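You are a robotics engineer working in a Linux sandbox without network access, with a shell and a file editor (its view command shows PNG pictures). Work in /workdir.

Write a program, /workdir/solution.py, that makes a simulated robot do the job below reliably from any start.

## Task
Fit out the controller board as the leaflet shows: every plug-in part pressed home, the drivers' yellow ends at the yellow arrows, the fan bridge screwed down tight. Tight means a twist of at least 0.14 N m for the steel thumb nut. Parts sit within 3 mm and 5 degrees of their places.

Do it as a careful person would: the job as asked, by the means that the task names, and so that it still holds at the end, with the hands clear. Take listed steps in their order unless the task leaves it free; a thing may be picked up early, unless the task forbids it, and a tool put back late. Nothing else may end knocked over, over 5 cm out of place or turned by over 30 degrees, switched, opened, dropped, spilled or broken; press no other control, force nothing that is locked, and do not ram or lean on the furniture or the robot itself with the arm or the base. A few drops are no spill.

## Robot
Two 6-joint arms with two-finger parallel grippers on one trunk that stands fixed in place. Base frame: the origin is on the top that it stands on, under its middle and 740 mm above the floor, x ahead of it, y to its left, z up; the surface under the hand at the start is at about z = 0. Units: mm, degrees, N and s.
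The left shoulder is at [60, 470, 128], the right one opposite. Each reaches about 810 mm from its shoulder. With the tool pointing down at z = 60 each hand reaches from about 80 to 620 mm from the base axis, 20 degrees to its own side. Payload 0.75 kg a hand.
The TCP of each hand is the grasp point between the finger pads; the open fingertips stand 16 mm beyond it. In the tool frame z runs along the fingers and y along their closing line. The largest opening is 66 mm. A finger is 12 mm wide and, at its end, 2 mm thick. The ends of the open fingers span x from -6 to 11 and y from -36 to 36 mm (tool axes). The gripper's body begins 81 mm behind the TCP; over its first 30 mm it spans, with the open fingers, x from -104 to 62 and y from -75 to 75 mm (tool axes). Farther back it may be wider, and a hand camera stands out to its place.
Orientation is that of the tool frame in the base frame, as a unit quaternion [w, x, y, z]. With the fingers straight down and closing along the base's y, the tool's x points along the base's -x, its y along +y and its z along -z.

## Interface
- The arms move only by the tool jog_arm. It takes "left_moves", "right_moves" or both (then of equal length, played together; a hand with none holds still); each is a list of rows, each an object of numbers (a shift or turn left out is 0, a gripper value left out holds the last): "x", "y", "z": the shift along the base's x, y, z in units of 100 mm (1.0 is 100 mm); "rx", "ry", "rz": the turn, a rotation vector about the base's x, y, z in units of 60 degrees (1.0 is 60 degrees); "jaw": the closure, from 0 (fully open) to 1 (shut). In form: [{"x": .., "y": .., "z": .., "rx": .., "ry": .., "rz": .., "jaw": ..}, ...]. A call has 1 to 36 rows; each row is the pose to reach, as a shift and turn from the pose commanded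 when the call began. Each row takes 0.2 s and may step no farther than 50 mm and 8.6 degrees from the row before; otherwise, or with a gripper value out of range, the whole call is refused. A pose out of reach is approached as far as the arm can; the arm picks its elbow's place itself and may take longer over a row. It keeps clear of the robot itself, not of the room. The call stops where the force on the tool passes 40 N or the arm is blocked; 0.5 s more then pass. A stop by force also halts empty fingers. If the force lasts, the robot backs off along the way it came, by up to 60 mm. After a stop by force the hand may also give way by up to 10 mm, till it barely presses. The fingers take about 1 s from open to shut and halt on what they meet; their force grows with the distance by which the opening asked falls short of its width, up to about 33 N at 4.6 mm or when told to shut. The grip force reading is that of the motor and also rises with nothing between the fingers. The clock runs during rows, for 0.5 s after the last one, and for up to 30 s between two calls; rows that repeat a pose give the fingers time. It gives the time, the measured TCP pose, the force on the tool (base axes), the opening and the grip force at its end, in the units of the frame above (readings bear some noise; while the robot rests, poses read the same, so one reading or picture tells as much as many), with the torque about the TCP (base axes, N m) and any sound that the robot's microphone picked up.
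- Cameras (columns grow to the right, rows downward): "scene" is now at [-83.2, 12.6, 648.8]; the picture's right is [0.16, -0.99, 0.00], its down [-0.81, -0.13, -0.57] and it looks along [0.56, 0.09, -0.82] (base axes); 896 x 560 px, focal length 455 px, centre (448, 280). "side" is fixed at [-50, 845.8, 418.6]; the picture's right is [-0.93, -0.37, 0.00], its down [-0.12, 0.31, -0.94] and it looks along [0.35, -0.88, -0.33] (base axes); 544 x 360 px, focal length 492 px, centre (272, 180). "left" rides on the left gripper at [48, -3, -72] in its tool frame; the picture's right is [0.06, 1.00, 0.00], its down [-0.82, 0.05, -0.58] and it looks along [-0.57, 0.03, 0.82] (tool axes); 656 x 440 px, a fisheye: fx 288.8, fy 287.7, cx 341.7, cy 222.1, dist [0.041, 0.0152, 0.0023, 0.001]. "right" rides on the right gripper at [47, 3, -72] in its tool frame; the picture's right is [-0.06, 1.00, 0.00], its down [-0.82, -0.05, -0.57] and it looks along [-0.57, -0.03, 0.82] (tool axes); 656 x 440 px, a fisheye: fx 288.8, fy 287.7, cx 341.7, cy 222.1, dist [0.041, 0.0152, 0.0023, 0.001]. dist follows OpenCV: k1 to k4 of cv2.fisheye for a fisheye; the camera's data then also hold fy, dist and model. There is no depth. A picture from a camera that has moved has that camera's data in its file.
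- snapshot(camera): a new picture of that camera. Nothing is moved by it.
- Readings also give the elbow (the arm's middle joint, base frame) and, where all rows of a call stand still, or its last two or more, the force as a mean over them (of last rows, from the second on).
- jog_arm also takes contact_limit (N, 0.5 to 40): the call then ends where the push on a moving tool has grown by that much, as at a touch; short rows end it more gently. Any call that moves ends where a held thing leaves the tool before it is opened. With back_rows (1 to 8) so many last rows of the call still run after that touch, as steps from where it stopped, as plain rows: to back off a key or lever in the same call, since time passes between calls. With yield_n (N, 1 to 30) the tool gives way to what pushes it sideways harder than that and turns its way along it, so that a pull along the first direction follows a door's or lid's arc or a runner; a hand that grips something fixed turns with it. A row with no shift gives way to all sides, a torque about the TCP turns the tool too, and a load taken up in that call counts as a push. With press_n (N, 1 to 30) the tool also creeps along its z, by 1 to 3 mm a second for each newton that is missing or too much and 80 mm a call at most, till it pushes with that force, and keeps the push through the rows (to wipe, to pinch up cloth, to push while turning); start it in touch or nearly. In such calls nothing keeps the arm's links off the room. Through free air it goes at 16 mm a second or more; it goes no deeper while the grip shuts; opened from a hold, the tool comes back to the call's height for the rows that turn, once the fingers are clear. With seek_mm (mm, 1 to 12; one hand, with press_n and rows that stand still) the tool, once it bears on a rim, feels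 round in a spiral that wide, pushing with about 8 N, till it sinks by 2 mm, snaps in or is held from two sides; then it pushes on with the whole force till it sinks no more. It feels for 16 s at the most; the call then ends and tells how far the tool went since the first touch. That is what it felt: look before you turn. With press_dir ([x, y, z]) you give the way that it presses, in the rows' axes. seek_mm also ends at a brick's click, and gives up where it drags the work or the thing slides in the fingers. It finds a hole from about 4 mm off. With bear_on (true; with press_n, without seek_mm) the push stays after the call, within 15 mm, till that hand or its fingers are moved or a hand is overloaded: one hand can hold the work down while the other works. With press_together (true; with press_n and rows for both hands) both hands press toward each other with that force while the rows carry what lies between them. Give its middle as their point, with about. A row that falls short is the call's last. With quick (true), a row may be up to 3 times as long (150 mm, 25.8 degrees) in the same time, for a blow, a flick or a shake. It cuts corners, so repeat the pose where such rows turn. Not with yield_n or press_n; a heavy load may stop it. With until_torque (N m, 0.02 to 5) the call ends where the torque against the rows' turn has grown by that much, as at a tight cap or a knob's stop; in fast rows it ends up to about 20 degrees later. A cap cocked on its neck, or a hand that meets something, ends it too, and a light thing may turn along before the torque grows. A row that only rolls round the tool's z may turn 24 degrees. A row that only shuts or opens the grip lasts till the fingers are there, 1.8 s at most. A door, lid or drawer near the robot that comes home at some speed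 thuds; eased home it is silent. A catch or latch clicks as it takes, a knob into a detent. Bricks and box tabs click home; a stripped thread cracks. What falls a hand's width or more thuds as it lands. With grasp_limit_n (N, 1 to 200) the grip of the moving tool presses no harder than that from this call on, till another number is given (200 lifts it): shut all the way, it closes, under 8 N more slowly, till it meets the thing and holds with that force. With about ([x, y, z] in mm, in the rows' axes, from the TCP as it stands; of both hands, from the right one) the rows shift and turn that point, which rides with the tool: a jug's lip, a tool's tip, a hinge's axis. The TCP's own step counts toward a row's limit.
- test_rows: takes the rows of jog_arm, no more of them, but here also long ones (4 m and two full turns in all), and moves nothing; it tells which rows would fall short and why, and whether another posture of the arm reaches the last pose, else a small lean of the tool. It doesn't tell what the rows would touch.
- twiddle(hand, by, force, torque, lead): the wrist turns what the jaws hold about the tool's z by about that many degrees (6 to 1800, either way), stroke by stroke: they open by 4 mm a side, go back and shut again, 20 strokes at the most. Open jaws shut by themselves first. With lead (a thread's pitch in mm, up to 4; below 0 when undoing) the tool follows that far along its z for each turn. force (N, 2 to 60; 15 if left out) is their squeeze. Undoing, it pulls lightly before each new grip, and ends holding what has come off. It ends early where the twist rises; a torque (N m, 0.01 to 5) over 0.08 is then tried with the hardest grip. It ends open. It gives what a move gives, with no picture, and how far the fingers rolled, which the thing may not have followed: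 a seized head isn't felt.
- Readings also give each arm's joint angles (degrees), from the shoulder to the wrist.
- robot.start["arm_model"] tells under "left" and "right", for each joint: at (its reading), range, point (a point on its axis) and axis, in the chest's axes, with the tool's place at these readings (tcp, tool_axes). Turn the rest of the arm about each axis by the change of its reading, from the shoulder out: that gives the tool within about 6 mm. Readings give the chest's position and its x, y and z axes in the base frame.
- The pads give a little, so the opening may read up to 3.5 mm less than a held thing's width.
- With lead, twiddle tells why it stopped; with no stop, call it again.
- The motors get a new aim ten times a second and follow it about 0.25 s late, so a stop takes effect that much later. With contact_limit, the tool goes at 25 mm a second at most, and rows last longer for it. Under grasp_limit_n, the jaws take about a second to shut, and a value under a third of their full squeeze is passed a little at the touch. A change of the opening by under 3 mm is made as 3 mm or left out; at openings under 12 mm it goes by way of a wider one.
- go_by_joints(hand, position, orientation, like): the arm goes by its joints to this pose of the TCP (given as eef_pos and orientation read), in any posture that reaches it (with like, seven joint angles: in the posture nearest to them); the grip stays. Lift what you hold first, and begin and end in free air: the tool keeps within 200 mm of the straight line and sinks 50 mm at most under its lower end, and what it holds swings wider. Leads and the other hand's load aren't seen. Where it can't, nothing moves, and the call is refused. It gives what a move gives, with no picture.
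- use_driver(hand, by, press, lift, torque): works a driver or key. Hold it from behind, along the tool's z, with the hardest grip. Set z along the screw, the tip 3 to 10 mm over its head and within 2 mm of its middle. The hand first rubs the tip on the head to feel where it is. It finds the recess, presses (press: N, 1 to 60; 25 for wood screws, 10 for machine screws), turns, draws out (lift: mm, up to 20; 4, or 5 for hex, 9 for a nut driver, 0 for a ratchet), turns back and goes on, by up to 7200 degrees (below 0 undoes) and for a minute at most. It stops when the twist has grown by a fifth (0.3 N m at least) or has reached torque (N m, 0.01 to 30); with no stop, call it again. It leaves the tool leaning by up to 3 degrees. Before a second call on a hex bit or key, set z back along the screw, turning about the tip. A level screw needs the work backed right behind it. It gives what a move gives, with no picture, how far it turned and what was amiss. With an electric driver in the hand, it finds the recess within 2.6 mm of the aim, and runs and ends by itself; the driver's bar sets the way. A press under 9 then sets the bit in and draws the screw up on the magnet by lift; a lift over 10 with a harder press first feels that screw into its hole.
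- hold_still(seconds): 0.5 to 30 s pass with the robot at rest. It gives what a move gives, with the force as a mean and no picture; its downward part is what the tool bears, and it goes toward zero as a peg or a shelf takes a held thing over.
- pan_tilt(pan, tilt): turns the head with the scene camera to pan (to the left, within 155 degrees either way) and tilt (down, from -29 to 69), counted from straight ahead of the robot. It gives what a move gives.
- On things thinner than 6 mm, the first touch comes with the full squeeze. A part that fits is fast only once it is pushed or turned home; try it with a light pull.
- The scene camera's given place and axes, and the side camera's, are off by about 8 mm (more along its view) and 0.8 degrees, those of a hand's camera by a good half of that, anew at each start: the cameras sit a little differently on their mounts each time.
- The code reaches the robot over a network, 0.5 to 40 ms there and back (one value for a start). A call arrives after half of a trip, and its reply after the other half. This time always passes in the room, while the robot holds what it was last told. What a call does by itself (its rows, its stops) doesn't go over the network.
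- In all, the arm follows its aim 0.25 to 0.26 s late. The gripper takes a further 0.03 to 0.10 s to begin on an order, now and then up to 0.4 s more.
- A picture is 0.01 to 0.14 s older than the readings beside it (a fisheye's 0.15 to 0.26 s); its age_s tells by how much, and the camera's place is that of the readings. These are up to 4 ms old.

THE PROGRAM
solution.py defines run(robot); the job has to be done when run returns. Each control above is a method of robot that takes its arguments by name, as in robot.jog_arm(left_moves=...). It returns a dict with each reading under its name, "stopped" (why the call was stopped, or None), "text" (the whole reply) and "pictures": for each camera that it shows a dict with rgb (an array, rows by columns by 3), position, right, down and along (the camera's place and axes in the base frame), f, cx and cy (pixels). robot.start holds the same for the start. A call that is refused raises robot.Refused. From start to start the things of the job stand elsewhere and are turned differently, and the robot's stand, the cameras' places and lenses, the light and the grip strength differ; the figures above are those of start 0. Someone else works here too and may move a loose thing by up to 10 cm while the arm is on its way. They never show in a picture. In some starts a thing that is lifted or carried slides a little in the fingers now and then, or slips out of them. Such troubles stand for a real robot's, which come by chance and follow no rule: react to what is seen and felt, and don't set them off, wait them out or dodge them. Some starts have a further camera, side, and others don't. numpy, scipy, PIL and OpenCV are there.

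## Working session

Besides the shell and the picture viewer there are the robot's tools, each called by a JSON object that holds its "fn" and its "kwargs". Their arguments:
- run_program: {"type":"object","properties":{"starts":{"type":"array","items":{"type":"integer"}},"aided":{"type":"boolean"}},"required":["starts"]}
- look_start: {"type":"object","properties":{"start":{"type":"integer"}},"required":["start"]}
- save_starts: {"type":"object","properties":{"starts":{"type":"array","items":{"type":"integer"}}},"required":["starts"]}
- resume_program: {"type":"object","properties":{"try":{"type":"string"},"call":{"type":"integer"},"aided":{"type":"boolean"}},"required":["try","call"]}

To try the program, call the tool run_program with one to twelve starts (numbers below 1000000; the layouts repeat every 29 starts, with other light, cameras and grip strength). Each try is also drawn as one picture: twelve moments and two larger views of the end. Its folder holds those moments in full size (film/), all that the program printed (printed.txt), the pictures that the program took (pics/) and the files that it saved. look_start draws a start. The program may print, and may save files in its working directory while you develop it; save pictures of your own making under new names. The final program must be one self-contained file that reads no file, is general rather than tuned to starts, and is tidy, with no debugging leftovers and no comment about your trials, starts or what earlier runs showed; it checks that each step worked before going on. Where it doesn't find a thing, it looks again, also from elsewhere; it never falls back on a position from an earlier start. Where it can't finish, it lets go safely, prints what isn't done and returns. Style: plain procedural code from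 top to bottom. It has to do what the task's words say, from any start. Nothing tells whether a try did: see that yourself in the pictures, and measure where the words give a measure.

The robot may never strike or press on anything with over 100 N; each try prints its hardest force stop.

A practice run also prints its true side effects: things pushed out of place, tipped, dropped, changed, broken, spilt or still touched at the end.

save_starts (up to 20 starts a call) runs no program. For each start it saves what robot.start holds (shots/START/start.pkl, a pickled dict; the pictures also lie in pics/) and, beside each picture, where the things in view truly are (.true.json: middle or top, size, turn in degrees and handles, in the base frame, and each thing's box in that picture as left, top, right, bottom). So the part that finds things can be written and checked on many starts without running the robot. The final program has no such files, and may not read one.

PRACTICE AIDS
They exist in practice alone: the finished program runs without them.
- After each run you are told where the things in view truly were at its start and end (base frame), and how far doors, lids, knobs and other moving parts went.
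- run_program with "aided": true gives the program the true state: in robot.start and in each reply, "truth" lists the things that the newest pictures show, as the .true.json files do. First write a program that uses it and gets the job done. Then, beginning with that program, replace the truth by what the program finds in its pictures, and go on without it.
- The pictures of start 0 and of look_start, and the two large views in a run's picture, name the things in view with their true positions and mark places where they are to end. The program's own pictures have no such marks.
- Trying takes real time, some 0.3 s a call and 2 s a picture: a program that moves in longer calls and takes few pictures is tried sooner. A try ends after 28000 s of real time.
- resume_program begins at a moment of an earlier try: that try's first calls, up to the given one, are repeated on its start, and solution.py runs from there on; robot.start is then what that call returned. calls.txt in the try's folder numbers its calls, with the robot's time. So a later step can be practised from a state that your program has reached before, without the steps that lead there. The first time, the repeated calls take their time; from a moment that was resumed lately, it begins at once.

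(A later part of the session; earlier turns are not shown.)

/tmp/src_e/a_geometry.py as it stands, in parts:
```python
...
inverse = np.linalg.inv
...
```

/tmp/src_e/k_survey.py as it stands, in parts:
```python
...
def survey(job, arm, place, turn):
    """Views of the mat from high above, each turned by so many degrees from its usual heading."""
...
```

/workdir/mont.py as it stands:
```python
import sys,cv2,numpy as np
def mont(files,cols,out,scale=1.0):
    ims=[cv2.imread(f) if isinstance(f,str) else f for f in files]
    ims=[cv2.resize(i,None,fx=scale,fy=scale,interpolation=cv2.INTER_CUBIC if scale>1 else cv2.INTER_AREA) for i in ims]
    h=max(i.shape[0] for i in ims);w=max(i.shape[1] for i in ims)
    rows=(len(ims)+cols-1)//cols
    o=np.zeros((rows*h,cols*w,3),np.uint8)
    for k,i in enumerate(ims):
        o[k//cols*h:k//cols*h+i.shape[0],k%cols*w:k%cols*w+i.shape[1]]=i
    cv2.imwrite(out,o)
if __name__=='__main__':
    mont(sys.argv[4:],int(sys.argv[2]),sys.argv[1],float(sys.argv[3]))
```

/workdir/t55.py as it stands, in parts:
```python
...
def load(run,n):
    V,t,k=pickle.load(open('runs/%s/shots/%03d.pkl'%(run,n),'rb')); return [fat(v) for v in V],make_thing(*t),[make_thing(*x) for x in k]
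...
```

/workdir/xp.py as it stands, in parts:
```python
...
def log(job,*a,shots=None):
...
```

```bash
cd /workdir; cat t72.py shots.py dev.py; python3 shots.py 4 038_start31:52,55,58,59; grep -n -i "relay" runs/038_start31/printed.txt | cut -c1-220 | head -30
```

```text
from xp import *
import re,glob
watchdog(500)
rows=[]
for f in sorted(glob.glob('runs/031_*/log.txt')):
    L=open(f).read().split('\n')
    for i,l in enumerate(L):
        if ' SEAT ' in l:
            kind=re.search(r'SEAT (.*?) felt',l)[1]; n=int(re.search(r'#(\d+)',[x for x in L[max(0,i-4):i] if 'inspect' in x][-1])[1])
            m=re.search(r'aside (\S+) up (\S+) turn (\S+) true \[(.*?)\] yaw \S+ tilt (\S+),',l)
            bad=float(m[2])>0.45 or float(m[3])>2.5
            if kind=='black plug' or bad: rows.append((f[:-8],n,kind,m.groups()))
for run,n,kind,g in rows:
    V,(k,p),K=pickle.load(open(f'{run}/shots/{n:03d}.pkl','rb')); V=[fat(v) for v in V]; K=[make_thing(*x) for x in K]
    goals=min([G for kk,G in task_list(K[0].pose) if kk==kind],key=lambda G:distance(G[0],p)); t=make_thing(k,p); goal=nearest_goal(t,goals)
    m0=refine(t,V,K,(1.2,))
    s=make_thing(k,goal); m1=refine(s,V,K,prior=np.diag(np.array([0.3,0.3,3,0.004,0.004,0.004])**-2),anchor=goal)
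    print(run[-2:],n,kind,g,'free %.2f snug %.2f'%(m0,m1),np.round(misfit(s,goals),1))
import sys,cv2,numpy as np
from mont import mont
ims=[]
for a in sys.argv[2:]:
    run,ns=a.split(':')
    for n in ns.split(','):
        im=cv2.imread(f'/workdir/runs/{run}/shots/{int(n):03d}.jpg')
        ims+=[im[:,k:k+240] for k in range(0,im.shape[1],240)]
mont(ims,int(sys.argv[1]),'/workdir/v/shots.png',1.0)
import os,sys,glob,pickle,time
os.environ['OPENBLAS_NUM_THREADS']='1'
for _f in sorted(glob.glob('/workdir/src/*.py')): exec(compile(open(_f).read(),_f,'exec'))
from mont import mont
np.set_printoptions(precision=2,suppress=True,linewidth=200)
def bgr(a): return np.ascontiguousarray(np.clip(a,0,255).astype(np.uint8)[...,::-1])
def ortho(v,x0,x1,y0,y1,z,s,T=np.eye(4),img=None):
    A,B=np.meshgrid(x0+(np.arange(int((x1-x0)*s))+.5)/s,y1-(np.arange(int((y1-y0)*s))+.5)/s)
    uv=pixels_of(v,carry(T,np.stack([A,B,np.full_like(A,z)],-1))).astype(np.float32)
    return cv2.remap(v.sharp if img is None else img,uv,None,cv2.INTER_CUBIC)
def old_views(name):
    L=pickle.load(open(f'/workdir/data/{name}.pkl','rb')); V=[]
    for kind,h,r,cmd in L:
        if kind=='snap':
            p=r['pictures'][h]; R=r['readings']
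            T=pose(Rotation.from_matrix(np.array([p['right'],p['down'],p['along']]).T).as_matrix(),p['position'])
            v=Record(image=p['rgb'].astype(np.float32),lens=Record(focal=np.array([p['f'],p.get('fy',p['f'])]),centre=np.array([p['cx'],p['cy']]),dist=p.get('dist')),pose=T.copy(),read=T,hand=h,aim=p.get('aim'),truth=r.get('truth'),cmd=cmd[h] if h in cmd else None)
            if h in('left','right'):
                w,x,y,z=R[h+'_orientation']; v.tool=pose(Rotation.from_quat([x,y,z,w]).as_matrix(),R[h+'_eef_pos']); v.q=np.array(R[h+'_joint angles'])[[0,1,3,4,5,6]]; v.gap=R[h+'_finger_gap']
            V.append(v)
    return L[0][2],V
def prep(v,fingers=()):
    v.image=v.image.astype(np.float32); m=mat_mask(v.image)>0; v.image=v.image*(PAINT_COLOURS[0]/np.median(v.image[m],0)).astype(np.float32); v.smooth=blur(v.image,0.6); v.sharp=blur(v.image,0.5)
    h,w=v.image.shape[:2]; yy,xx=np.mgrid[:h,:w]
    val=(np.hypot(xx-v.lens.centre[0],yy-v.lens.centre[1])<322)&(xx>3)&(yy>3)&(xx<w-4)&(yy<h-4)
    v.fingers=list(fingers); v.grain=0.35
    if not fingers:
        f=cv2.morphologyEx((blur(v.image,1).max(2)<75).astype(np.uint8),cv2.MORPH_OPEN,np.ones((9,9)))
        n,lab=cv2.connectedComponents(f); keep=np.unique(lab[380:]); f=np.isin(lab,keep[keep>0]).astype(np.uint8); f[:135]=0
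        val&=cv2.dilate(f,np.ones((15,15)))==0
    v.valid=val.astype(np.float32); return v
def overlay(v,things,others=(),centre=None,half=60,scale=4,gain=1.3,draw=True):
    if centre is None: c=np.array([328,220]); box=(0,0,656,440)
    else:
        c=pixels_of(v,np.array(centre,float)); box=(int(c[0]-half),int(c[1]-half),2*half,2*half)
    M=np.array([[scale,0,-scale*box[0]+(scale-1)/2],[0,scale,-scale*box[1]+(scale-1)/2]],float)
    im=bgr(cv2.warpAffine(v.sharp*gain,M,(int(box[2]*scale),int(box[3]*scale)),flags=cv2.INTER_CUBIC))
    for t in things if draw else []:
        e=visible_edges(v,t,[o for o in [*things,*others] if o is not t]); E=t.shape.edges
        d=E.tangents[e.index]*E.lengths[e.index,None]*0.3
        A=pixels_of(v,carry(t.pose,e.points-d))@M[:,:2].T+M[:,2]; B=pixels_of(v,carry(t.pose,e.points+d))@M[:,:2].T+M[:,2]
        for a,b in zip(A,B): cv2.line(im,tuple((a*16).astype(int)),tuple((b*16).astype(int)),(255,0,255),1,cv2.LINE_AA,4)
    return im
def fit_dims(build,P,insts,spacing=3,sched=(4,3,2,2,1.5,1.5,1.2),fixed=(),cam=True,sig=2.0,pose_sig=None,quiet=False):
    "insts: Records with pose, views, others; fits dims P, poses, and (cam) each view's pose against its grid information"
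    names=[k for k in P if k not in fixed]; P=dict(P); P0=dict(P)
    for reach in sched:
        sh=make_shape(build(Record(**P)),spacing); D=[]
        for k in names:
            Q=dict(P);Q[k]+=0.05; pl=planes_of([s for s in build(Record(**Q)) if s.role!='hull']).planes.astype(float)
            E=sh.edges; a=pl[E.solids[:,None],E.faces]; b=sh.seen.planes[E.solids[:,None],E.faces].astype(float)
            g=lambda p:p[...,3]-np.einsum('nfk,nk->nf',p[...,:3],E.points)
            A=np.concatenate([b[...,:3],E.tangents[:,None]],1)
            D.append(np.linalg.solve(A,np.c_[(g(a)-g(b))/0.05,np.zeros(len(A))][...,None])[...,0])
        D=np.array(D).reshape(len(names),len(sh.edges.points),3); n=len(names); N=n+6*len(insts)
        H=np.zeros((N,N)); g=np.zeros(N); st=[]; back=[]
        H[:n,:n]+=np.eye(n)/sig**2; g[:n]+=np.array([P0[k]-P[k] for k in names])/sig**2
        for i,t in enumerate(insts):
            t.shape=sh; sl=slice(n+6*i,n+6*i+6)
            if not hasattr(t,'pose0'): t.pose0=t.pose.copy()
            ps=np.array(getattr(t,'sig',pose_sig if pose_sig is not None else [10,10,10,.3,.3,.3]),float)
            H[sl,sl]+=np.diag(1/ps**2); g[sl]+=step_between(t.pose,t.pose0)/ps**2
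            for v in t.views:
                e=visible_edges(v,t,t.others)
                if len(e.index)<5: continue
                m,w,J=edge_terms(v,t.pose,e,reach); w=w*tapered(m,reach*1.1)/0.5**2
                A=np.zeros((len(m),N)); A[:,sl]=J; A[:,:n]=np.einsum('pnk,nk->np',D[:,e.index]@t.pose[:3,:3].T,J[:,:3])
                H+=A.T@(A*w[:,None]); g+=A.T@(w*m); st.append(np.c_[m,w])
                if cam:
                    if not hasattr(v,'pose0'): v.pose0=v.pose.copy()
                    C=-np.c_[J[:,:3],J[:,3:]+np.cross(t.pose[:3,3]-v.pose[:3,3],J[:,:3])]
                    Hc=C.T@(C*w[:,None])+v.H; gc=C.T@(w*m)+v.H@step_between(v.pose,v.pose0); B=A.T@(C*w[:,None])
                    H-=B@np.linalg.solve(Hc,B.T); g-=B@np.linalg.solve(Hc,gc); back.append((v,Hc,gc,B))
        x=np.linalg.solve(H,g)
        for k,d in zip(names,x): P[k]+=d
        for i,t in enumerate(insts): t.pose=nudged(t.pose,x[n+6*i:n+6*i+6])
        for v,Hc,gc,B in back: v.pose=nudged(v.pose,np.linalg.solve(Hc,gc-B.T@x))
    st=np.concatenate(st); sd=np.sqrt(np.diag(inverse(H)))
    if not quiet:
        print('n',len(st),'rms %.2f'%np.sqrt(np.average(st[:,0]**2,weights=st[:,1])),'within.7: %.2f'%np.mean((np.abs(st[:,0])<.7)&(st[:,1]>0.1)))
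        print(', '.join('%s=%.2f'%(k,P[k])+('(%.1f)'%s if s>0.08 else '') for k,s in zip(names,sd)))
    sh=make_shape(build(Record(**P)),spacing)
    for t in insts: t.shape=sh
    return P

KIND={'stepper driver':'driver','grey relay':'relay','steel thumb nut':'nut','green terminal plug':'green plug','orange terminal plug':'orange plug','black terminal plug':'black plug','red fuse':'red fuse','blue fuse':'blue fuse','memory stick':'memory stick'}
import signal,json
def watchdog(seconds):
    def stop(*a): raise SystemExit('watchdog')
    signal.signal(signal.SIGALRM,stop); signal.alarm(seconds)
watchdog(900)
def load_pic(f):
    p=json.load(open(f[:-3]+'json')); p['rgb']=cv2.imread(f)[...,::-1].copy(); return p
```

View /workdir/v/shots.png

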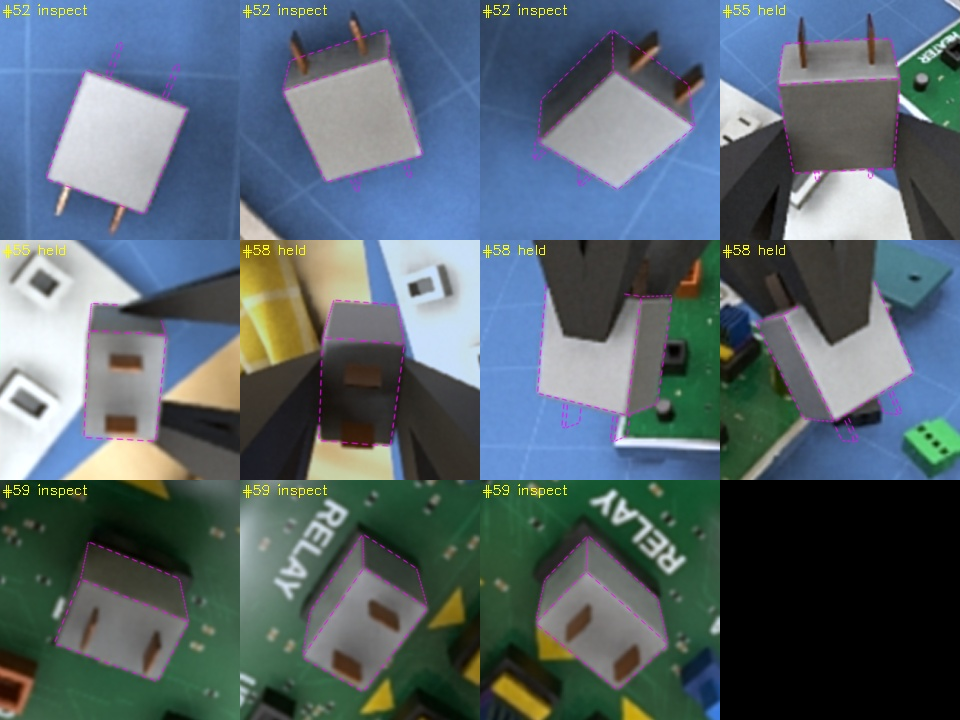

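```bash
cd /workdir; grep -n -i "relay" runs/038_start31/log.txt | cut -c1-260 | head -30; grep -n -A40 "task 7 memory" runs/038_start39/log.txt | cut -c1-240 | grep -v "stop left" | head -44; grep -n "stick" runs/038_start39/log.txt | head -3 | cut -c1-300
```

```text
1:55/62/31 stock [('green plug', np.float64(0.57), 'ok'), ('orange plug', np.float64(0.55), 'ok'), ('red fuse', np.float64(0.51), 'ok'), ('driver', np.float64(0.48), 'ok'), ('driver', np.float64(0.47), 'ok'), ('driver', np.float64(0.43), 'ok'), ('driver', np.f
189:CHECKPOINT 695 task relay
190:976/695/93 === task 6 relay 
191:986/705/94 inspect relay trust 0.43 met 0.68 true [445.0, 7.0, 8.0] yaw 161.0 tilt 90, off [ 2.3  7.2 -0.4] tilt 90 #52
216:1112/799/102 inspect relay trust 0.11 met 0.73 true [279.0, 149.0, 39.0] yaw 90.0 tilt 180, off [-0.3  0.2 -8.6] tilt 0 #59
217:1112/800/102 SEAT relay felt 0.0 aside 1.4 up -0.0 turn 0.2 true [279.0, 149.0, 39.0] yaw 90.0 tilt 180, off [-0.3  0.2 -8.6] tilt 0 
362:1836/1321/173 review relay met 0.77 [ 1.4 -0.1  0.3] true [279.0, 149.0, 39.0] yaw 90.0 tilt 180, off [-0.4  0.2 -8.7] tilt 0 #104
449:2467/1687/193 review relay met 0.77 [ 1.4 -0.1  0.3] true [279.0, 149.0, 39.0] yaw 90.0 tilt 180, off [-0.3  0.2 -8.7] tilt 0 #128
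245:1236/910/115 === task 7 memory stick 
246-1248/921/117 inspect memory stick trust 0.25 met 0.41 ok #71
247-1248/921/118 plan left  worth 2.60 hold 1.00 margin 3.0 slant 1 width 8.0 up [-0.01  0.01  1.  ] 
248-1257/926/118 reach left 11 met 0.35 [ 0.6  0.1 -0.   0.3 -1.2  0.6] fix [-0.2 -0.   0.   0.  -0.   0. ] #72
249-1262/931/119 reach left 0 met 0.58 [ 0.6  0.   1.2  1.1 -0.8  0.6] fix [-0.1 -0.1 -0.1  0.   0.  -0. ] #73
250-1268/935/119 at grip [-0.81 -0.02  1.62] gap 17.3 F [-1.4, 3.4, 0.7] 
251-1269/936/119 shut 6.8 of 8.0 
252-1271/938/119 holder lying 0.59 hanging 0.27 rise 5.4 #74
253-1292/954/121 held left met 1.25 trust 0.36 gap 6.8 moved [-1.2  0.4  1.2 -0.6  0.3 -2.3] true [247.0, 23.0, 133.0] yaw 165.0 tilt 42, off [ 0.6 -0.7 -0.7] tilt 41 #75
254-1292/954/121 goal slant 0 room 3.0 
255-1302/962/121 lined 13.6 [-0.68  0.16 -0.86] 0.2 deg fix [-0.1 -0.1 -0.4  0.   0.   0. ] 
256-1309/968/121 lined 10.799999999999999 [ 0.47 -0.58  0.32] 0.2 deg fix [-0.4  0.2 -0.1 -0.1 -0.   0. ] 
257-1311/969/121 lowered to 5.6 [ 0.18 -1.04  8.32] F [0.4, -2.6, 4.5]  
258-1314/970/121 nudged [ 0.23 -0.73  8.12] [1.6, -1.7, 9.7] 
260-1331/973/121 looked [ 0.31 -0.75  3.17] 
261-1334/974/121 push 12 [-0.04  0.38  3.29] F [ 1.3 -0.1 16. ] asked [ 0.  0. 12.] gap 6.8  
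262-1337/975/121 push 22 [ 0.07  0.34 -0.3 ] F [-2.9  0.1 16.6] asked [-1.07  0.39 22.  ] gap 6.8  
263-1340/976/121 push 32 [ 0.03  0.56 -0.38] F [10.3 -3.3 26.9] asked [ 1.31  0.58 32.  ] gap 6.8  
264-1340/978/122 pushed [ 0.25 -0.64 -0.45] 
265-1346/982/122 left true [279.0, 100.0, 35.0] yaw 88.0 tilt 0, off [-0.4 -0.2 -1.3] tilt 0 
266-1354/991/123 inspect memory stick trust 0.51 met 1.32 ok #76
267-1354/992/123 SEAT memory stick felt 0.0 aside 0.2 up 0.1 turn 0.2 true [279.0, 100.0, 35.0] yaw 88.0 tilt 0, off [-0.3 -0.1 -1.2] tilt 0 
268-CHECKPOINT 992 task green plug
269-1354/992/123 === task 8 green plug 
270-1366/1003/124 inspect green plug trust 0.43 met 0.68 ok #77
271-1366/1003/126 plan right  worth 2.20 hold 0.99 margin 3.0 slant 0 width 20.0 up [ 1.   -0.    0.01] 
272-1371/1006/126 reach right 11 met 0.70 [ 0.  -0.  -0.2  0.5 -0.8 -0.2] fix [ 0.2 -0.3 -0.1  0.   0.  -0. ] #78
273-1377/1012/127 reach right 0 met 0.71 [ 0.  -0.1 -0.3  0.7 -0.6 -0.1] fix [ 0.4 -0.3  0.   0.  -0.1 -0. ] #79
274-1385/1017/127 at grip [-1.33  0.65  0.48] gap 28.8 F [0.0, -1.1, -0.7] 
275-1386/1018/127 shut 19.4 of 20.0 
276-REFUSED go_by_joints it found no way there; nothing moved
277-1402/1023/128 meeting [280. -10. 115.] slants 61.0 29.0 worth 1.29 hold 1.00 
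278-1404/1028/129 held right met 0.74 trust 0.49 gap 19.4 moved [ 0.4 -0.   0.3 -0.2  1.6 -0. ] true [276.0, -4.0, 113.0] yaw -143.0 tilt 30, off [ 0.2 -0.2 -0.5] tilt 27 #80
279-1404/1029/129 reach left 11 met 0.62 [ 0.1 -0.2  0.1  0.  -0.2 -0. ] fix [ 0.2  0.5  0.5 -0.1 -0.   0. ] #81
280-1412/1035/129 reach left 0 met 0.58 [-0.   0.8  1.9 -0.4  0.1 -0.7] fix [ 0.2  0.6  0.3 -0.1 -0.1 -0. ] #82
281-1417/1038/129 at grip [-0.18  0.17 -0.03] gap 17.6 F [0.2, -1.9, 0.2] 
282-1418/1039/129 shut 11.2 of 11.8 
283-1444/1060/131 held left met 0.59 trust 0.26 gap 11.2 moved [ 0.3  0.5 -0.1 -1.7  0.7  0.1] true [246.0, 17.0, 127.0] yaw -15.0 tilt 40, off [-0.3 -0.1 -0.7] tilt 40 #83
284-1444/1060/131 goal slant 2 room 3.0 
285-1452/1066/131 lined 12.1 [0.11 0.17 0.71] 0.3 deg fix [ 0.2  0.2  0.1  0.   0.1 -0. ] 
1:53/62/28 stock [('orange plug', np.float64(0.62), 'ok'), ('green plug', np.float64(0.56), 'ok'), ('driver', np.float64(0.55), 'ok'), ('driver', np.float64(0.55), 'ok'), ('red fuse', np.float64(0.52), 'ok'), ('driver', np.float64(0.42), 'ok'), ('driver', np.float64(0.38), 'ok'), ('relay', np.float6
244:CHECKPOINT 910 task memory stick
245:1236/910/115 === task 7 memory stick 
```

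```bash
cd /workdir; python3 shots.py 4 038_start39:71,75,76 038_start38:71; cat src/k_find.py
```

```text
# ---------------------------------------------------------------- finding the large things

CELL = 2.0
GROUND = np.stack(np.meshgrid(np.arange(-40, 640, CELL), np.arange(-200, 620, CELL), indexing="ij"), -1)
ON_THE_MAT = np.diag(np.array([8, 8, 0.3, 0.002, 0.002, 0.1]) ** -2)
FREE = np.diag(np.array([8, 8, 5, 0.08, 0.08, 0.1]) ** -2)


def ground_at(height):
    return np.dstack([GROUND, np.full(GROUND.shape[:2], height)])


def open_pixels(view):
    """Which pixels of a view show something other than its rim and the fingers."""
    mask = view.valid.copy()
    for finger in view.fingers:
        for solid in finger.shape.solids:
            points = np.concatenate([np.linspace(a, b, 8) for a, b, *_ in solid_faces(solid)[1]])
            cv2.fillConvexPoly(mask, cv2.convexHull(pixels_of(view, carry(finger.pose, points)).astype(np.int32)), 0)
    return cv2.erode(mask, np.ones((7, 7)))


def ground_evidence(views, paint, height):
    """For each cell of the ground, how strongly the views speak for this paint at this height."""
    points, total, weights = ground_at(height), 0, 0.05
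    for view in views:
        pixels = pixels_of(view, points)
        cells = colour_cells(sample(view.smooth, pixels))
        weight = sample(open_pixels(view), pixels) * (view.pose[2, 3] / norm(points - view.pose[:3, 3], axis=2)) ** 3
        total = total + weight * paint_evidence(cells, (PAINT_TABLE[0, cells] + PAINT_TABLE[-1, cells]) / 2, PAINT_NAMES.index(paint))
        weights = weights + weight
    return (total / weights).astype(np.float32)


def footprint(solids, place, size, corner):
    mask = np.zeros(size, np.float32)
    for solid in solids:
        corners = (carry(place, solid.lower)[:, :2] - corner) / CELL
        cv2.fillConvexPoly(mask, np.rint(16 * corners[:, ::-1]).astype(np.int32), 1, shift=4)
    return mask


def best_place(evidence, solids, taken=(), yaws=range(-90, 90, 3)):
    """The level pose at which a footprint covers most evidence and has least round it, apart from what is taken."""
    half = int(max(norm(solid.lower, axis=1).max() for solid in solids) / CELL) + 6
    for thing in taken:
        evidence = evidence * (1 - cv2.dilate(footprint(thing.shape.firm, thing.pose, evidence.shape, GROUND[0, 0]), np.ones((3, 3))))
    padded = cv2.copyMakeBorder(evidence, half, half, half, half, cv2.BORDER_CONSTANT)
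    best = -np.inf, None
    for yaw in yaws:
        inside = footprint(solids, pose(turn_about(Z, yaw)), (2 * half + 1,) * 2, -half * CELL)
        scores = cv2.matchTemplate(padded, 2 * inside - cv2.dilate(inside, np.ones((9, 9))), cv2.TM_CCORR)
        if scores.max() > best[0]:
            best = scores.max(), pose(turn_about(Z, yaw), (*GROUND.reshape(-1, 2)[scores.argmax()], 0))
    return best[1]


def best_fit(things, views, known, prior):
    """Of some guesses at a large thing, the one whose edges fit the views best."""
    for thing in things:
        near = sorted(views, key=lambda view: -view_worth(view, thing.pose[:3, 3]))[:5]
        thing.met = refine(thing, near, known, (6, 4, 3, 2, 1.5, 1.2), prior)
    return max(things, key=lambda thing: thing.met)


def view_worth(view, point):
    """How well a view shows a point: its scale there, less where the rim or the fingers are near."""
    if not hasattr(view, "opening"):
        view.opening = blur(open_pixels(view), 8)
    offset = point - view.pose[:3, 3]
    return sample(view.opening, pixels_of(view, point[None]))[0] ** 4 * 200 * (-offset[2]) ** 0.5 / norm(offset) ** 1.5


def place_of_board(views):
    return best_place(ground_evidence(views, "pcb", PCB_TOP), SHAPES["board"].firm[1:2])


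def work_area(job, things):
    """How readily a part is taken to lie on each cell of the ground; less so on the board, whose print misleads."""
    places = carry(inverse(job.board.pose), ground_at(0))
    allowed = (places[..., 1] < 252) & (places[..., 0] > -270) & ((places[..., 0] < 175) | (places[..., 1] < 222))
    for thing in things:
        places = carry(inverse(thing.pose), ground_at(0))
        if thing.kind == "leaflet":
            allowed &= places[..., 0] < -5
        if thing.kind == "bench":
            allowed &= places[..., 1] > -30
    robot = footprint(job.surroundings[0].shape.firm, np.eye(4), allowed.shape, GROUND[0, 0])
    board = footprint(job.board.shape.firm[1:2], job.board.pose, allowed.shape, GROUND[0, 0])
    return allowed * (1 - cv2.dilate(robot, np.ones((11, 11)))) * (1 - 0.6 * board)


def find_bridge(job, views, known, guesses=()):
    """The bridge, lying about level on its rest or the mat, or else in any way where most of its paint shows."""
    plate, allowed = SHAPES["bridge"].firm[:1], work_area(job, known) > 0
    place = best_place(ground_evidence(views, "teal", 13) * allowed, plate, [thing for thing in known if thing.kind != "rest"])
    lies = ((12, X, 0), (1, X, 0), (7, X, 4), (7, X, -4), (7, Y, 14), (7, Y, -14))
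    guesses = [*guesses, *(place @ pose(turn_about(axis, tilt), (0, 0, height)) for height, axis, tilt in lies)]
    found = [best_fit([make_thing("bridge", guess) for guess in guesses], views, known, FREE)]
    if found[0].met < 0.45:
        centre = best_place(ground_evidence(views, "teal", 26) * allowed, plate)[:3, 3] + 28 * Z
        if best_views(views, centre, 4):
            found.append(fit_part("bridge", centre, best_views(views, centre, 4), known))
    bridge = best_fit(found, views, known, FREE)
    bridge.trust = bridge.met - 0.3
    return bridge


def find_fixtures(job, views):
    """The leaflet, the tray, the holders, the bridge and its rest, as far as the views show them."""
    white = ground_evidence(views, "holder", 5)
    behind = carry(inverse(job.board.pose), ground_at(0))
    strip = best_place(ground_evidence(views, "paper", 3) * (behind[..., 0] > 150) * (behind[..., 1] < 240),
                       [block(0, 0, 14, 420, (0, 1), "paper")], yaws=range(-15, 16))
    found = [make_thing("leaflet", strip @ shift(-9, 0, 0))]
    before = carry(inverse(strip), ground_at(0))[..., 0] < -8
    white *= before & (behind[..., 1] > -320) & (behind[..., 1] < 260)
    wood = ground_evidence(views, "wood", 0) * before * (behind[..., 0] > -200)
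    edge = np.cumsum(np.clip(wood, -1, 1).sum(0)).argmax()
    found.append(make_thing("bench", shift(job.board.pose[0, 3], GROUND[0, edge, 1] + CELL / 2, 0)))
    place = best_place(ground_evidence(views, "tray", 10), SHAPES["tray"].firm[:1])
    found.append(best_fit([make_thing("tray", place)], views, [], ON_THE_MAT))
    for _ in range(2):
        place = best_place(white, SHAPES["plug holder"].firm[:1], [job.board, *found])
        guesses = [make_thing(kind, place @ pose(turn_about(Z, turn))) for kind in ("driver holder", "plug holder") for turn in (0, 180)]
        found.append(best_fit(guesses, views, [job.board], ON_THE_MAT))
    if not any(thing.kind == "bridge" for thing in job.fitted):
        found.append(find_bridge(job, views, [job.board, *job.fitted, *found]))
    rest = best_fit([make_thing("rest", best_place(white, SHAPES["rest"].firm, [job.board, *found]))], views, found, ON_THE_MAT)
    if rest.met < 0.35:
        under = make_thing("rest", pose(frame(Z, found[-1].pose[:3, 0]), found[-1].pose[:3, 3] * [1, 1, 0]))
        rest = next((thing for thing in job.things if thing.kind == "rest"), under)
    return [*found, rest]


# ---------------------------------------------------------------- finding the small parts

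TELLING_PAINTS = {"driver": ("navy", "purple", "yellow", "gold"), "red fuse": ("red",), "blue fuse": ("blue",), "relay": ("grey",),
                  "memory stick": ("cream",), "green plug": ("green",), "orange plug": ("orange",), "black plug": ("black",),
                  "nut": ("steel",)}
DULL_KINDS = ("blue fuse", "black plug", "nut", "memory stick")
# A nut hardly differs in colour from a holder, so it is tried for at all these spots on one.
HOLDER_SPOTS = np.array([(x, y, 14) for x in range(-72, 73, 18) for y in range(-38, 39, 19)])
HEIGHTS, LEAST_TRUST, SURE_TRUST = (4, 10, 16, 23, 32), 0.025, 0.14


def expectation(view, known):
    """For every other pixel of a view: its colour's cell, how likely known things make that, and their range."""
    rows, columns = view.valid.shape
    rays = pixel_rays(view.lens, np.stack(np.meshgrid(np.arange(0, columns, 2), np.arange(0, rows, 2)), -1)) @ view.pose[:3, :3].T
    hits = trace(known, view.pose[:3, 3], rays.reshape(-1, 3))
    cells = colour_cells(view.smooth[::2, ::2])
    odds = background_odds(cells, hits.paints.reshape(cells.shape), 0.9)
    return cells, odds, (hits.ranges.reshape(cells.shape) * open_pixels(view)[::2, ::2]).astype(np.float32)


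def part_evidence(views, known, kinds):
    """For each kind, height and cell of the ground: how strongly the views speak for such a part there."""
    points = np.array([ground_at(height) for height in HEIGHTS], np.float32)
    totals, weights = dict.fromkeys(kinds, 0), 0.25
    for view in views:
        cells, odds, ranges = expectation(view, known)
        pixels = np.array([pixels_of(view, level) / 2 for level in points], np.float32)
        reach = norm(points - view.pose[:3, 3].astype(np.float32), axis=-1)
        weight = (sample(ranges, pixels) > reach - 8) * (float(view.pose[2, 3]) / reach) ** 2 * (200 / reach)
        weights = weights + weight
        for kind in kinds:
            evidence = np.max([paint_evidence(cells, odds, PAINT_NAMES.index(paint)) for paint in TELLING_PAINTS[kind]], 0)
            totals[kind] = totals[kind] + weight * sample(np.maximum(evidence, -0.7).astype(np.float32), pixels)
    return {kind: np.array([blur(level, 1.8) for level in total / weights]) for kind, total in totals.items()}


def peaks(evidence, allowed, count):
    """The places of the highest peaks that stand alone, with their heights."""
    best = np.maximum(evidence.max(0), 0).astype(np.float32)
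    best = (best - cv2.morphologyEx(best, cv2.MORPH_OPEN, np.ones((17, 17))) - blur(best, 8)) * allowed
    i, k = np.nonzero((best == cv2.dilate(best, np.ones((11, 11)))) & (best > 0))
    order = np.argsort(-best[i, k])[:count]
    return [(best[a, b], np.r_[GROUND[a, b], HEIGHTS[evidence[:, a, b].argmax()]]) for a, b in zip(i[order], k[order])]


def best_views(views, point, count):
    """Some views that show a point well and from different sides."""
    worths, sides, chosen = np.array([view_worth(view, point) for view in views]), unit([view.pose[:3, 3] - point for view in views]), []
    for _ in range(count):
        index = worths.argmax()
        if worths[index] > 0.03:
            chosen.append(views[index])
            worths = worths * np.minimum(1, norm(sides - sides[index], axis=1) / 0.6)
    return chosen


def overlaps(thing, others):
    """Whether a thing takes up room that another one has."""
    points = carry(thing.pose, 0.6 * thing.shape.edges.points[::3] + 0.4 * thing.shape.middle)
    return any(np.mean(clearance(other.shape.bulk, carry(inverse(other.pose), points)) < -0.5) > 0.2 for other in others)


def sticks_in_holders(views, known):
    """The stick where it stands in its pocket. It hardly shows against the holder, but it hides the pocket's dark slot."""
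    sticks = []
    for holder in [thing for thing in known if thing.kind == "plug holder"]:
        stick = make_thing("memory stick", holder.pose @ shift(*STICK_POCKET))
        near, slot = best_views(views, centre_of(stick), 4), carry(stick.pose, np.outer((-4, 0, 4), Y))
        shades = [sample(view.smooth, pixels_of(view, slot)).mean() for view in near]
        if len(near) > 1 and np.quantile(shades, 0.3) > 88:
            stick.met, stick.trust = refine(stick, near, known, prior=np.diag(np.repeat([0.6, 0.02], 3) ** -2.0)), 0.25
            sticks.append(stick)
    return sticks


def fits_at(kind, spots, views, known):
    """The best fit of a part at each of the spots that at least two views show."""
    nears = [best_views(views, spot, 4) for spot in spots]
    return [fit_part(kind, spot, near, known, least_colour=0.5) for spot, near in zip(spots, nears) if len(near) > 1]


def is_phantom(job, thing):
    """Whether a faint find lies where a close look has shown nothing of its kind."""
    return thing.trust < SURE_TRUST and any(other.kind == thing.kind and norm(centre_of(other) - centre_of(thing)) < 12 for other in job.phantoms)


def find_parts(job, views, wanted):
    """The parts that the views show beyond the known things, of each kind up to as many as wanted names."""
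    known, allowed, found = [job.board, *job.things], work_area(job, job.things), []
    for kinds in ([kind for kind in TELLING_PAINTS if kind not in DULL_KINDS], DULL_KINDS):
        kinds = [kind for kind in kinds if kind in wanted]
        evidence, guesses = part_evidence(views, known + found, kinds), []
        for kind in kinds:
            spots = peaks(evidence[kind], allowed, wanted.count(kind) + 3 + job.surveys)
            fits = fits_at(kind, [spot for height, spot in spots if height > 0.25 * spots[0][0]], views, known + found)
            if kind == "nut" and sum(thing.trust > SURE_TRUST for thing in fits) < wanted.count(kind):
                spots = [spot for holder in known if "holder" in holder.kind for spot in carry(holder.pose, HOLDER_SPOTS)]
                fits += [thing for thing in fits_at(kind, spots, views, known + found) if thing.met > 0.5]
            guesses += fits
        if "memory stick" in kinds:
            guesses += sticks_in_holders(views, known + found)
        for thing in sorted(guesses, key=lambda thing: -thing.trust):
            if thing.trust > LEAST_TRUST and [t.kind for t in found].count(thing.kind) < wanted.count(thing.kind) \
                    and not overlaps(thing, [t for t in known + found if t.kind in PART_SOLIDS]) and not is_phantom(job, thing):
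                found.append(thing)
        job.guesses = getattr(job, "guesses", []) + guesses  # dev
    return found
```

View /workdir/v/shots.png

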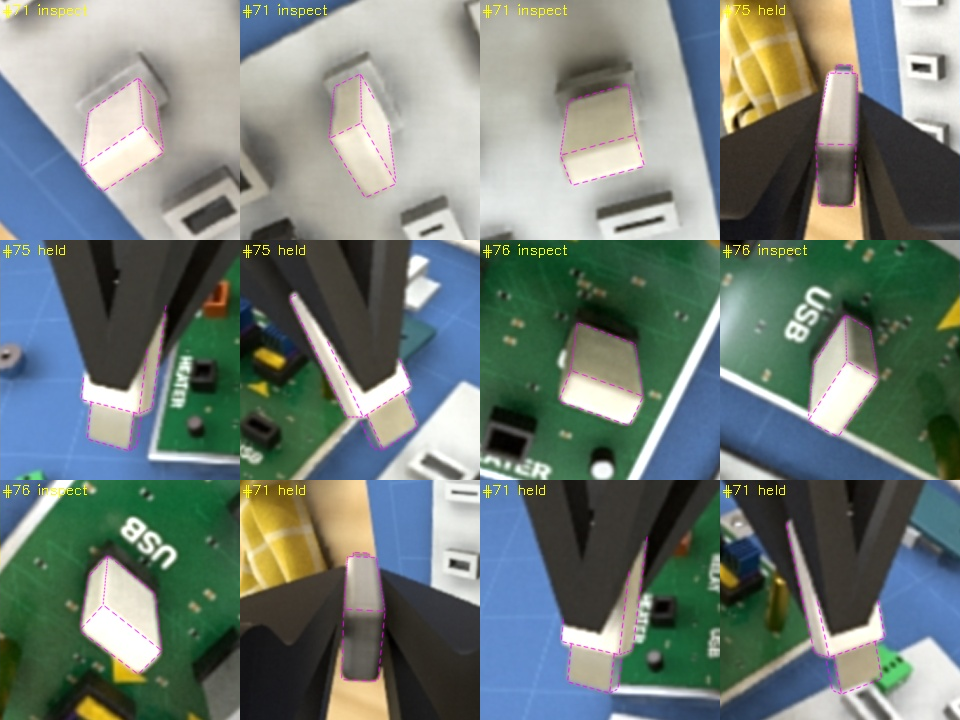

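```bash
cd /workdir; cat > t80.py <<'E'
import pickle,glob,json,re
T=pickle.load(open('truth.pkl','rb'))
print(type(T), list(T)[:3] if isinstance(T,dict) else len(T))
for s in range(29):
    t=T[s]
    items=t.values() if isinstance(t,dict) else t
    row=[x for x in items if 'stick' in x['name'] or 'holder' in x['name']]
    if s==0: print(row)
    print(s,[(x['name'][:12],x.get('middle') or x.get('top'),x.get('turn'),x.get('tilt')) for x in row])
E
timeout 60 python3 t80.py | cut -c1-420; grep -h "SEAT memory" runs/03[18]_*/log.txt | cut -c1-200
```

```text
<class 'dict'> [0, 1, 2]
[{'name': 'memory stick', 'centre': [349.0, -62.0, 28.0], 'size': [17.0, 8.0, 43.0], 'yaw': -74.0, 'tilt': 0, 'foot_top_z': [7.0, 50.0], 'box': [67, 150, 87, 164]}, {'name': 'driver holder', 'centre': [290.0, 348.0, 6.0], 'size': [100.0, 170.0, 12.0], 'yaw': -90.0, 'tilt': 0, 'foot_top_z': [0.0, 12.0], 'box': [273, 26, 362, 151]}]
0 [('memory stick', None, None, 0), ('driver holde', None, None, 0)]
1 [('memory stick', None, None, 0), ('driver holde', None, None, 0)]
2 [('memory stick', None, None, 0), ('driver holde', None, None, 0)]
3 [('memory stick', None, None, 0), ('driver holde', None, None, 0)]
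4 [('memory stick', None, None, 0)]
5 [('memory stick', None, None, 0), ('driver holde', None, None, 0)]
6 [('memory stick', None, None, 0), ('plug holder', None, None, 0)]
7 [('memory stick', None, None, 0), ('driver holde', None, None, 0)]
8 [('memory stick', None, None, 0), ('driver holde', None, None, 0)]
9 [('memory stick', None, None, 0), ('driver holde', None, None, 0)]
10 [('memory stick', None, None, 0)]
11 [('memory stick', None, None, 0)]
12 [('memory stick', None, None, 0), ('driver holde', None, None, 0)]
13 [('memory stick', None, None, 0)]
14 [('memory stick', None, None, 0), ('plug holder', None, None, 0)]
15 [('memory stick', None, None, 0), ('driver holde', None, None, 0)]
16 [('memory stick', None, None, 0), ('driver holde', None, None, 0)]
17 [('memory stick', None, None, 0)]
18 [('memory stick', None, None, 0)]
19 [('memory stick', None, None, 0), ('driver holde', None, None, 0)]
20 [('memory stick', None, None, 0), ('driver holde', None, None, 0)]
21 [('memory stick', None, None, 0), ('driver holde', None, None, 0)]
22 [('memory stick', None, None, 0), ('driver holde', None, None, 0)]
23 [('memory stick', None, None, 0), ('driver holde', None, None, 0)]
24 [('memory stick', None, None, 0), ('driver holde', None, None, 0)]
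25 [('memory stick', None, None, 0), ('driver holde', None, None, 0)]
26 [('memory stick', None, None, 0)]
27 [('memory stick', None, None, 0), ('driver holde', None, None, 0)]
28 [('memory stick', None, None, 0), ('driver holde', None, None, 0)]
1472/1043/163 SEAT memory stick felt 0.0 aside 0.1 up 0.0 turn 1.3 true [279.0, 100.0, 35.0] yaw -91.0 tilt 0, off [-0.4 -0.3 -1.3] tilt 0 
1289/923/170 SEAT memory stick felt 0.0 aside 0.4 up 0.1 turn 2.5 true [278.0, 100.0, 35.0] yaw -89.0 tilt 2, off [ 0.3 -0.  -1.2] tilt 2 
1319/946/172 SEAT memory stick felt 0.3 aside 0.2 up -0.0 turn 1.1 true [279.0, 100.0, 35.0] yaw -90.0 tilt 1, off [-0.  -0.1 -1.4] tilt 1 
1425/1013/158 SEAT memory stick felt 0.0 aside 0.2 up 0.0 turn 0.1 true [279.0, 100.0, 35.0] yaw -90.0 tilt 0, off [-0.3 -0.4 -1.3] tilt 0 
1529/1084/160 SEAT memory stick felt 0.0 aside 0.2 up 0.2 turn 0.5 true [279.0, 100.0, 35.0] yaw -89.0 tilt 0, off [-0.3 -0.2 -1.2] tilt 0 
1952/1390/258 SEAT memory stick felt 0.0 aside 0.4 up 0.2 turn 0.9 true [279.0, 100.0, 35.0] yaw -90.0 tilt 1, off [-0.4  0.2 -1.2] tilt 1 
1476/1031/157 SEAT memory stick felt 0.0 aside 0.4 up 0.3 turn 2.6 true [278.0, 100.0, 35.0] yaw -90.0 tilt 2, off [ 0.1 -0.1 -1.1] tilt 3 
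1510/1055/159 SEAT memory stick felt 0.8 aside 0.1 up 0.1 turn 0.6 true [279.0, 100.0, 35.0] yaw -90.0 tilt 0, off [-0.2 -0.2 -1.3] tilt 0 
1474/1033/150 SEAT memory stick felt 0.0 aside 0.1 up 0.1 turn 0.5 true [279.0, 100.0, 35.0] yaw -91.0 tilt 1, off [-0.2 -0.2 -1.2] tilt 0 
1443/1059/172 SEAT memory stick felt 0.0 aside 0.8 up 2.3 turn 3.7 true [278.0, 101.0, 37.0] yaw -91.0 tilt 4, off [ 0.2  0.  -1.1] tilt 4 
1486/1087/174 SEAT memory stick felt 0.9 aside 0.4 up 0.2 turn 2.2 true [278.0, 100.0, 35.0] yaw -90.0 tilt 2, off [ 0.3  0.1 -1.2] tilt 2 
1557/1121/199 SEAT memory stick felt 0.0 aside 0.1 up 0.0 turn 1.8 true [279.0, 100.0, 35.0] yaw -92.0 tilt 0, off [-0.3 -0.1 -1.3] tilt 1 
1418/998/187 SEAT memory stick felt 0.0 aside 0.1 up 0.0 turn 1.1 true [279.0, 100.0, 35.0] yaw -91.0 tilt 0, off [-0.3 -0.1 -1.2] tilt 0 
1618/1187/140 SEAT memory stick felt 0.0 aside 0.2 up 0.1 turn 0.2 true [279.0, 100.0, 35.0] yaw -90.0 tilt 0, off [-0.3 -0.5 -1.3] tilt 0 
1228/884/110 SEAT memory stick felt 0.0 aside 0.2 up 0.0 turn 0.1 true [279.0, 100.0, 35.0] yaw -90.0 tilt 0, off [-0.2 -0.1 -1.3] tilt 0 
1368/994/111 SEAT memory stick felt 0.0 aside 0.2 up 0.1 turn 0.2 true [279.0, 100.0, 35.0] yaw -91.0 tilt 0, off [-0.2 -0.1 -1.3] tilt 0 
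1552/1164/161 SEAT memory stick felt 0.0 aside 0.2 up 0.1 turn 0.3 true [279.0, 100.0, 35.0] yaw -91.0 tilt 0, off [-0.4 -0.4 -1.3] tilt 0 
1492/1075/165 SEAT memory stick felt 0.0 aside 0.2 up 0.1 turn 0.5 true [279.0, 100.0, 35.0] yaw -89.0 tilt 1, off [-0.3  0.1 -1.1] tilt 1 
1471/1080/162 SEAT memory stick felt 0.0 aside 0.1 up 0.1 turn 0.1 true [279.0, 100.0, 35.0] yaw -91.0 tilt 0, off [-0.2 -0.2 -1.3] tilt 0 
1438/1076/126 SEAT memory stick felt 0.0 aside 0.1 up 0.0 turn 0.2 true [279.0, 100.0, 35.0] yaw -90.0 tilt 0, off [-0.2 -0.3 -1.4] tilt 0 
1332/981/115 SEAT memory stick felt 0.0 aside 0.2 up 0.1 turn 0.2 true [279.0, 100.0, 35.0] yaw -90.0 tilt 1, off [-0.2 -0.  -1.3] tilt 0 
1354/992/123 SEAT memory stick felt 0.0 aside 0.2 up 0.1 turn 0.2 true [279.0, 100.0, 35.0] yaw 88.0 tilt 0, off [-0.3 -0.1 -1.2] tilt 0 
1305/962/148 SEAT memory stick felt 0.0 aside 0.1 up -0.0 turn 0.3 true [279.0, 100.0, 35.0] yaw -91.0 tilt 0, off [-0.3 -0.3 -1.4] tilt 0 
1504/1066/146 SEAT memory stick felt 0.0 aside 0.1 up -0.0 turn 0.3 true [279.0, 100.0, 35.0] yaw -91.0 tilt 0, off [-0.4 -0.3 -1.3] tilt 0 
1440/1007/122 SEAT memory stick felt 0.0 aside 0.1 up 0.0 turn 0.2 true [279.0, 100.0, 35.0] yaw -91.0 tilt 0, off [-0.2 -0.4 -1.4] tilt 0 
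```

```bash
cd /workdir; cat > t80.py <<'E'
import pickle,glob,json,re
T=pickle.load(open('truth.pkl','rb'))
for s in range(29):
    t=T[s]
    items=t.values() if isinstance(t,dict) else t
    row=[x for x in items if 'stick' in x['name'] or 'plug holder' in x['name']]
    print(s,[(x['name'][:12],x.get('centre'),x.get('yaw'),x.get('tilt')) for x in row])
E
timeout 60 python3 t80.py | cut -c1-200; cat > t81.py <<'E'
from xp import *
import glob
for n in (71,74,75,76):
    V,(k,p),K=pickle.load(open(f'runs/038_start39/shots/{n:03d}.pkl','rb'))
    print(n,k,p[:3,3].round(1),'yaw',np.degrees(np.arctan2(p[1,0],p[0,0])).round(1),[(a,b[:3,3].round(),np.degrees(np.arctan2(b[1,0],b[0,0])).round(1)) for a,b in K if 'holder' in a or a=='board'])
E
timeout 100 python3 t81.py; sed -n 1,3p runs/038_start39/log.txt | cut -c1-1200
```

```text
0 [('memory stick', [349.0, -62.0, 28.0], -74.0, 0)]
1 [('memory stick', [268.0, -34.0, 28.0], -90.0, 0)]
2 [('memory stick', [208.0, -58.0, 28.0], -77.0, 0)]
3 [('memory stick', [169.0, -55.0, 28.0], -74.0, 0)]
4 [('memory stick', [268.0, -34.0, 28.0], -90.0, 0)]
5 [('memory stick', [343.0, -25.0, 28.0], -94.0, 0)]
6 [('memory stick', [268.0, -34.0, 28.0], -90.0, 0), ('plug holder', [290.0, -8.0, 8.0], -90.0, 0)]
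7 [('memory stick', [268.0, -34.0, 28.0], -90.0, 0)]
8 [('memory stick', [268.0, -34.0, 28.0], -90.0, 0)]
9 [('memory stick', [275.0, -25.0, 28.0], -96.0, 0)]
10 [('memory stick', [268.0, -34.0, 28.0], -90.0, 0)]
11 [('memory stick', [194.0, -69.0, 28.0], -96.0, 0)]
12 [('memory stick', [268.0, -34.0, 28.0], -90.0, 0)]
13 [('memory stick', [268.0, -34.0, 28.0], -90.0, 0)]
14 [('memory stick', [268.0, -34.0, 28.0], -90.0, 0), ('plug holder', [290.0, -8.0, 8.0], -90.0, 0)]
15 [('memory stick', [298.0, -22.0, 28.0], -90.0, 0)]
16 [('memory stick', [234.0, -18.0, 28.0], -95.0, 0)]
17 [('memory stick', [204.0, -37.0, 28.0], -99.0, 0)]
18 [('memory stick', [268.0, -34.0, 28.0], -90.0, 0)]
19 [('memory stick', [268.0, -34.0, 28.0], -90.0, 0)]
20 [('memory stick', [257.0, -41.0, 28.0], -88.0, 0)]
21 [('memory stick', [282.0, -20.0, 28.0], -93.0, 0)]
22 [('memory stick', [284.0, -41.0, 28.0], -88.0, 0)]
23 [('memory stick', [299.0, -64.0, 28.0], -81.0, 0)]
24 [('memory stick', [264.0, -40.0, 28.0], -90.0, 0)]
25 [('memory stick', [249.0, -60.0, 28.0], -80.0, 0)]
26 [('memory stick', [268.0, -34.0, 28.0], -90.0, 0)]
27 [('memory stick', [259.0, -80.0, 28.0], -89.0, 0)]
28 [('memory stick', [268.0, -34.0, 28.0], -90.0, 0)]
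71 memory stick [272.4 -39.1  15.3] yaw 0.4 [('board', array([289., 166.,   0.]), np.float64(0.0)), ('plug holder', array([294., -13.,  -0.]), np.float64(0.0)), ('driver holder', array([294., 343.,  -0.]), np.float64(0.0))]
74 plug holder [294.2 -11.8  -0.1] yaw -0.2 [('board', array([289., 166.,   0.]), np.float64(0.0)), ('driver holder', array([294., 343.,  -0.]), np.float64(0.0))]
75 memory stick [249.9  10.5 123.5] yaw 78.1 [('board', array([289., 166.,   0.]), np.float64(0.0)), ('plug holder', array([294., -13.,  -0.]), np.float64(0.0)), ('driver holder', array([294., 343.,  -0.]), np.float64(0.0))]
76 memory stick [283.1  95.6  22.1] yaw -0.2 [('board', array([289., 166.,   0.]), np.float64(0.0)), ('plug holder', array([294., -13.,  -0.]), np.float64(0.0)), ('driver holder', array([294., 343.,  -0.]), np.float64(0.0))]
53/62/28 stock [('orange plug', np.float64(0.62), 'ok'), ('green plug', np.float64(0.56), 'ok'), ('driver', np.float64(0.55), 'ok'), ('driver', np.float64(0.55), 'ok'), ('red fuse', np.float64(0.52), 'ok'), ('driver', np.float64(0.42), 'ok'), ('driver', np.float64(0.38), 'ok'), ('relay', np.float64(0.3), 'ok'), ('nut', np.float64(0.59), 'ok'), ('blue fuse', np.float64(0.55), 'ok'), ('nut', np.float64(0.54), 'ok'), ('black plug', np.float64(0.37), 'ok'), ('memory stick', np.float64(0.26), 'ok')] 
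CHECKPOINT 62 task driver
53/62/28 === task 0 driver 
```

```bash
cd /workdir; cat > t81.py <<'E'
from xp import *
import glob,re
T=pickle.load(open('truth.pkl','rb'))
print([x for x in T[39] if 'stick' in x['name']])
print([x for x in pickle.load(open('runs/038_start39/survey.pkl','rb'))['truth'] if 'stick' in x['name']])
for f in sorted(glob.glob('runs/038_*/log.txt')):
    L=open(f).read().split('\n')
    i=[k for k,l in enumerate(L) if '=== task' in l and 'stick' in l][0]
    l=[x for x in L[i:] if ' held left' in x][0]
    n=int(re.search(r'#(\d+)',l)[1])
    V,(k,p),K=pickle.load(open(f'{f[:-8]}/shots/{n:03d}.pkl','rb'))
    print(f,k,'my yaw %.0f'%np.degrees(np.arctan2(p[1,0],p[0,0])),re.search(r'true.*tilt \d+,',l)[0], (inverse(V[0].tool)@p)[:3,0].round(1))
E
timeout 100 python3 t81.py; ls runs/038_start39; grep -n "stick" runs/038_start39/*.txt | grep -v log.txt | cut -c1-300 | head
```

```text
[{'name': 'memory stick', 'centre': [268.0, -34.0, 28.0], 'size': [17.0, 8.0, 43.0], 'yaw': -90.0, 'tilt': 0, 'foot_top_z': [7.0, 50.0], 'box': [62, 75, 87, 88]}]
calls.txt
ck
film
film.png
log.txt
pics
printed.txt
push.txt
settle.txt
shots
solution.py
survey.pklTraceback (most recent call last):
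  File "/workdir/t81.py", line 5, in <module>
    print([x for x in pickle.load(open('runs/038_start39/survey.pkl','rb'))['truth'] if 'stick' in x['name']])
                                                                                                   ~^^^^^^^^
TypeError: string indices must be integers, not 'str'
```

```bash
cd /workdir; sed -i "s/^print(\[x for x in pickle.load(open('runs\/038_start39.*/tr=pickle.load(open('runs\/038_start39\/survey.pkl','rb'))['truth']; print([v for k,v in tr.items() if 'stick' in str(k) or 'stick' in str(v)])/" t81.py; timeout 100 python3 t81.py | cut -c1-400
```

```text
[{'name': 'memory stick', 'centre': [268.0, -34.0, 28.0], 'size': [17.0, 8.0, 43.0], 'yaw': -90.0, 'tilt': 0, 'foot_top_z': [7.0, 50.0], 'box': [62, 75, 87, 88]}]
[[{'name': 'memory stick', 'centre': [268.0, -34.0, 28.0], 'size': [17.0, 8.0, 43.0], 'yaw': -90.0, 'tilt': 0, 'foot_top_z': [7.0, 50.0]}]]
runs/038_start30/log.txt memory stick my yaw 75 true [246.0, 23.0, 141.0] yaw -15.0 tilt 42, [0. 1. 0.]
runs/038_start31/log.txt memory stick my yaw 74 true [256.0, 20.0, 138.0] yaw -15.0 tilt 42, [-0.  1. -0.]
runs/038_start32/log.txt memory stick my yaw 75 true [248.0, 15.0, 137.0] yaw -16.0 tilt 42, [ 0.  1. -0.]
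runs/038_start33/log.txt memory stick my yaw -103 true [242.0, 11.0, 129.0] yaw 163.0 tilt 42, [-0. -1.  0.]
runs/038_start35/log.txt memory stick my yaw 74 true [256.0, 23.0, 140.0] yaw -15.0 tilt 42, [-0.  1.  0.]
runs/038_start36/log.txt memory stick my yaw 75 true [244.0, 19.0, 141.0] yaw -15.0 tilt 42, [ 0.  1. -0.]
runs/038_start37/log.txt memory stick my yaw 75 true [245.0, 14.0, 133.0] yaw -15.0 tilt 42, [0. 1. 0.]
runs/038_start38/log.txt memory stick my yaw 75 true [257.0, 16.0, 137.0] yaw -14.0 tilt 42, [ 0.  1. -0.]
runs/038_start39/log.txt memory stick my yaw 78 true [247.0, 23.0, 133.0] yaw 165.0 tilt 42, [ 0.  1. -0.]
runs/038_start40/log.txt memory stick my yaw 76 true [249.0, 18.0, 139.0] yaw -15.0 tilt 42, [ 0.  1. -0.]
runs/038_start41/log.txt memory stick my yaw 78 true [249.0, 13.0, 134.0] yaw -15.0 tilt 42, [ 0.  1. -0.]
runs/038_start42/log.txt memory stick my yaw 77 true [248.0, 9.0, 137.0] yaw -15.0 tilt 42, [ 0.  1. -0.]
```

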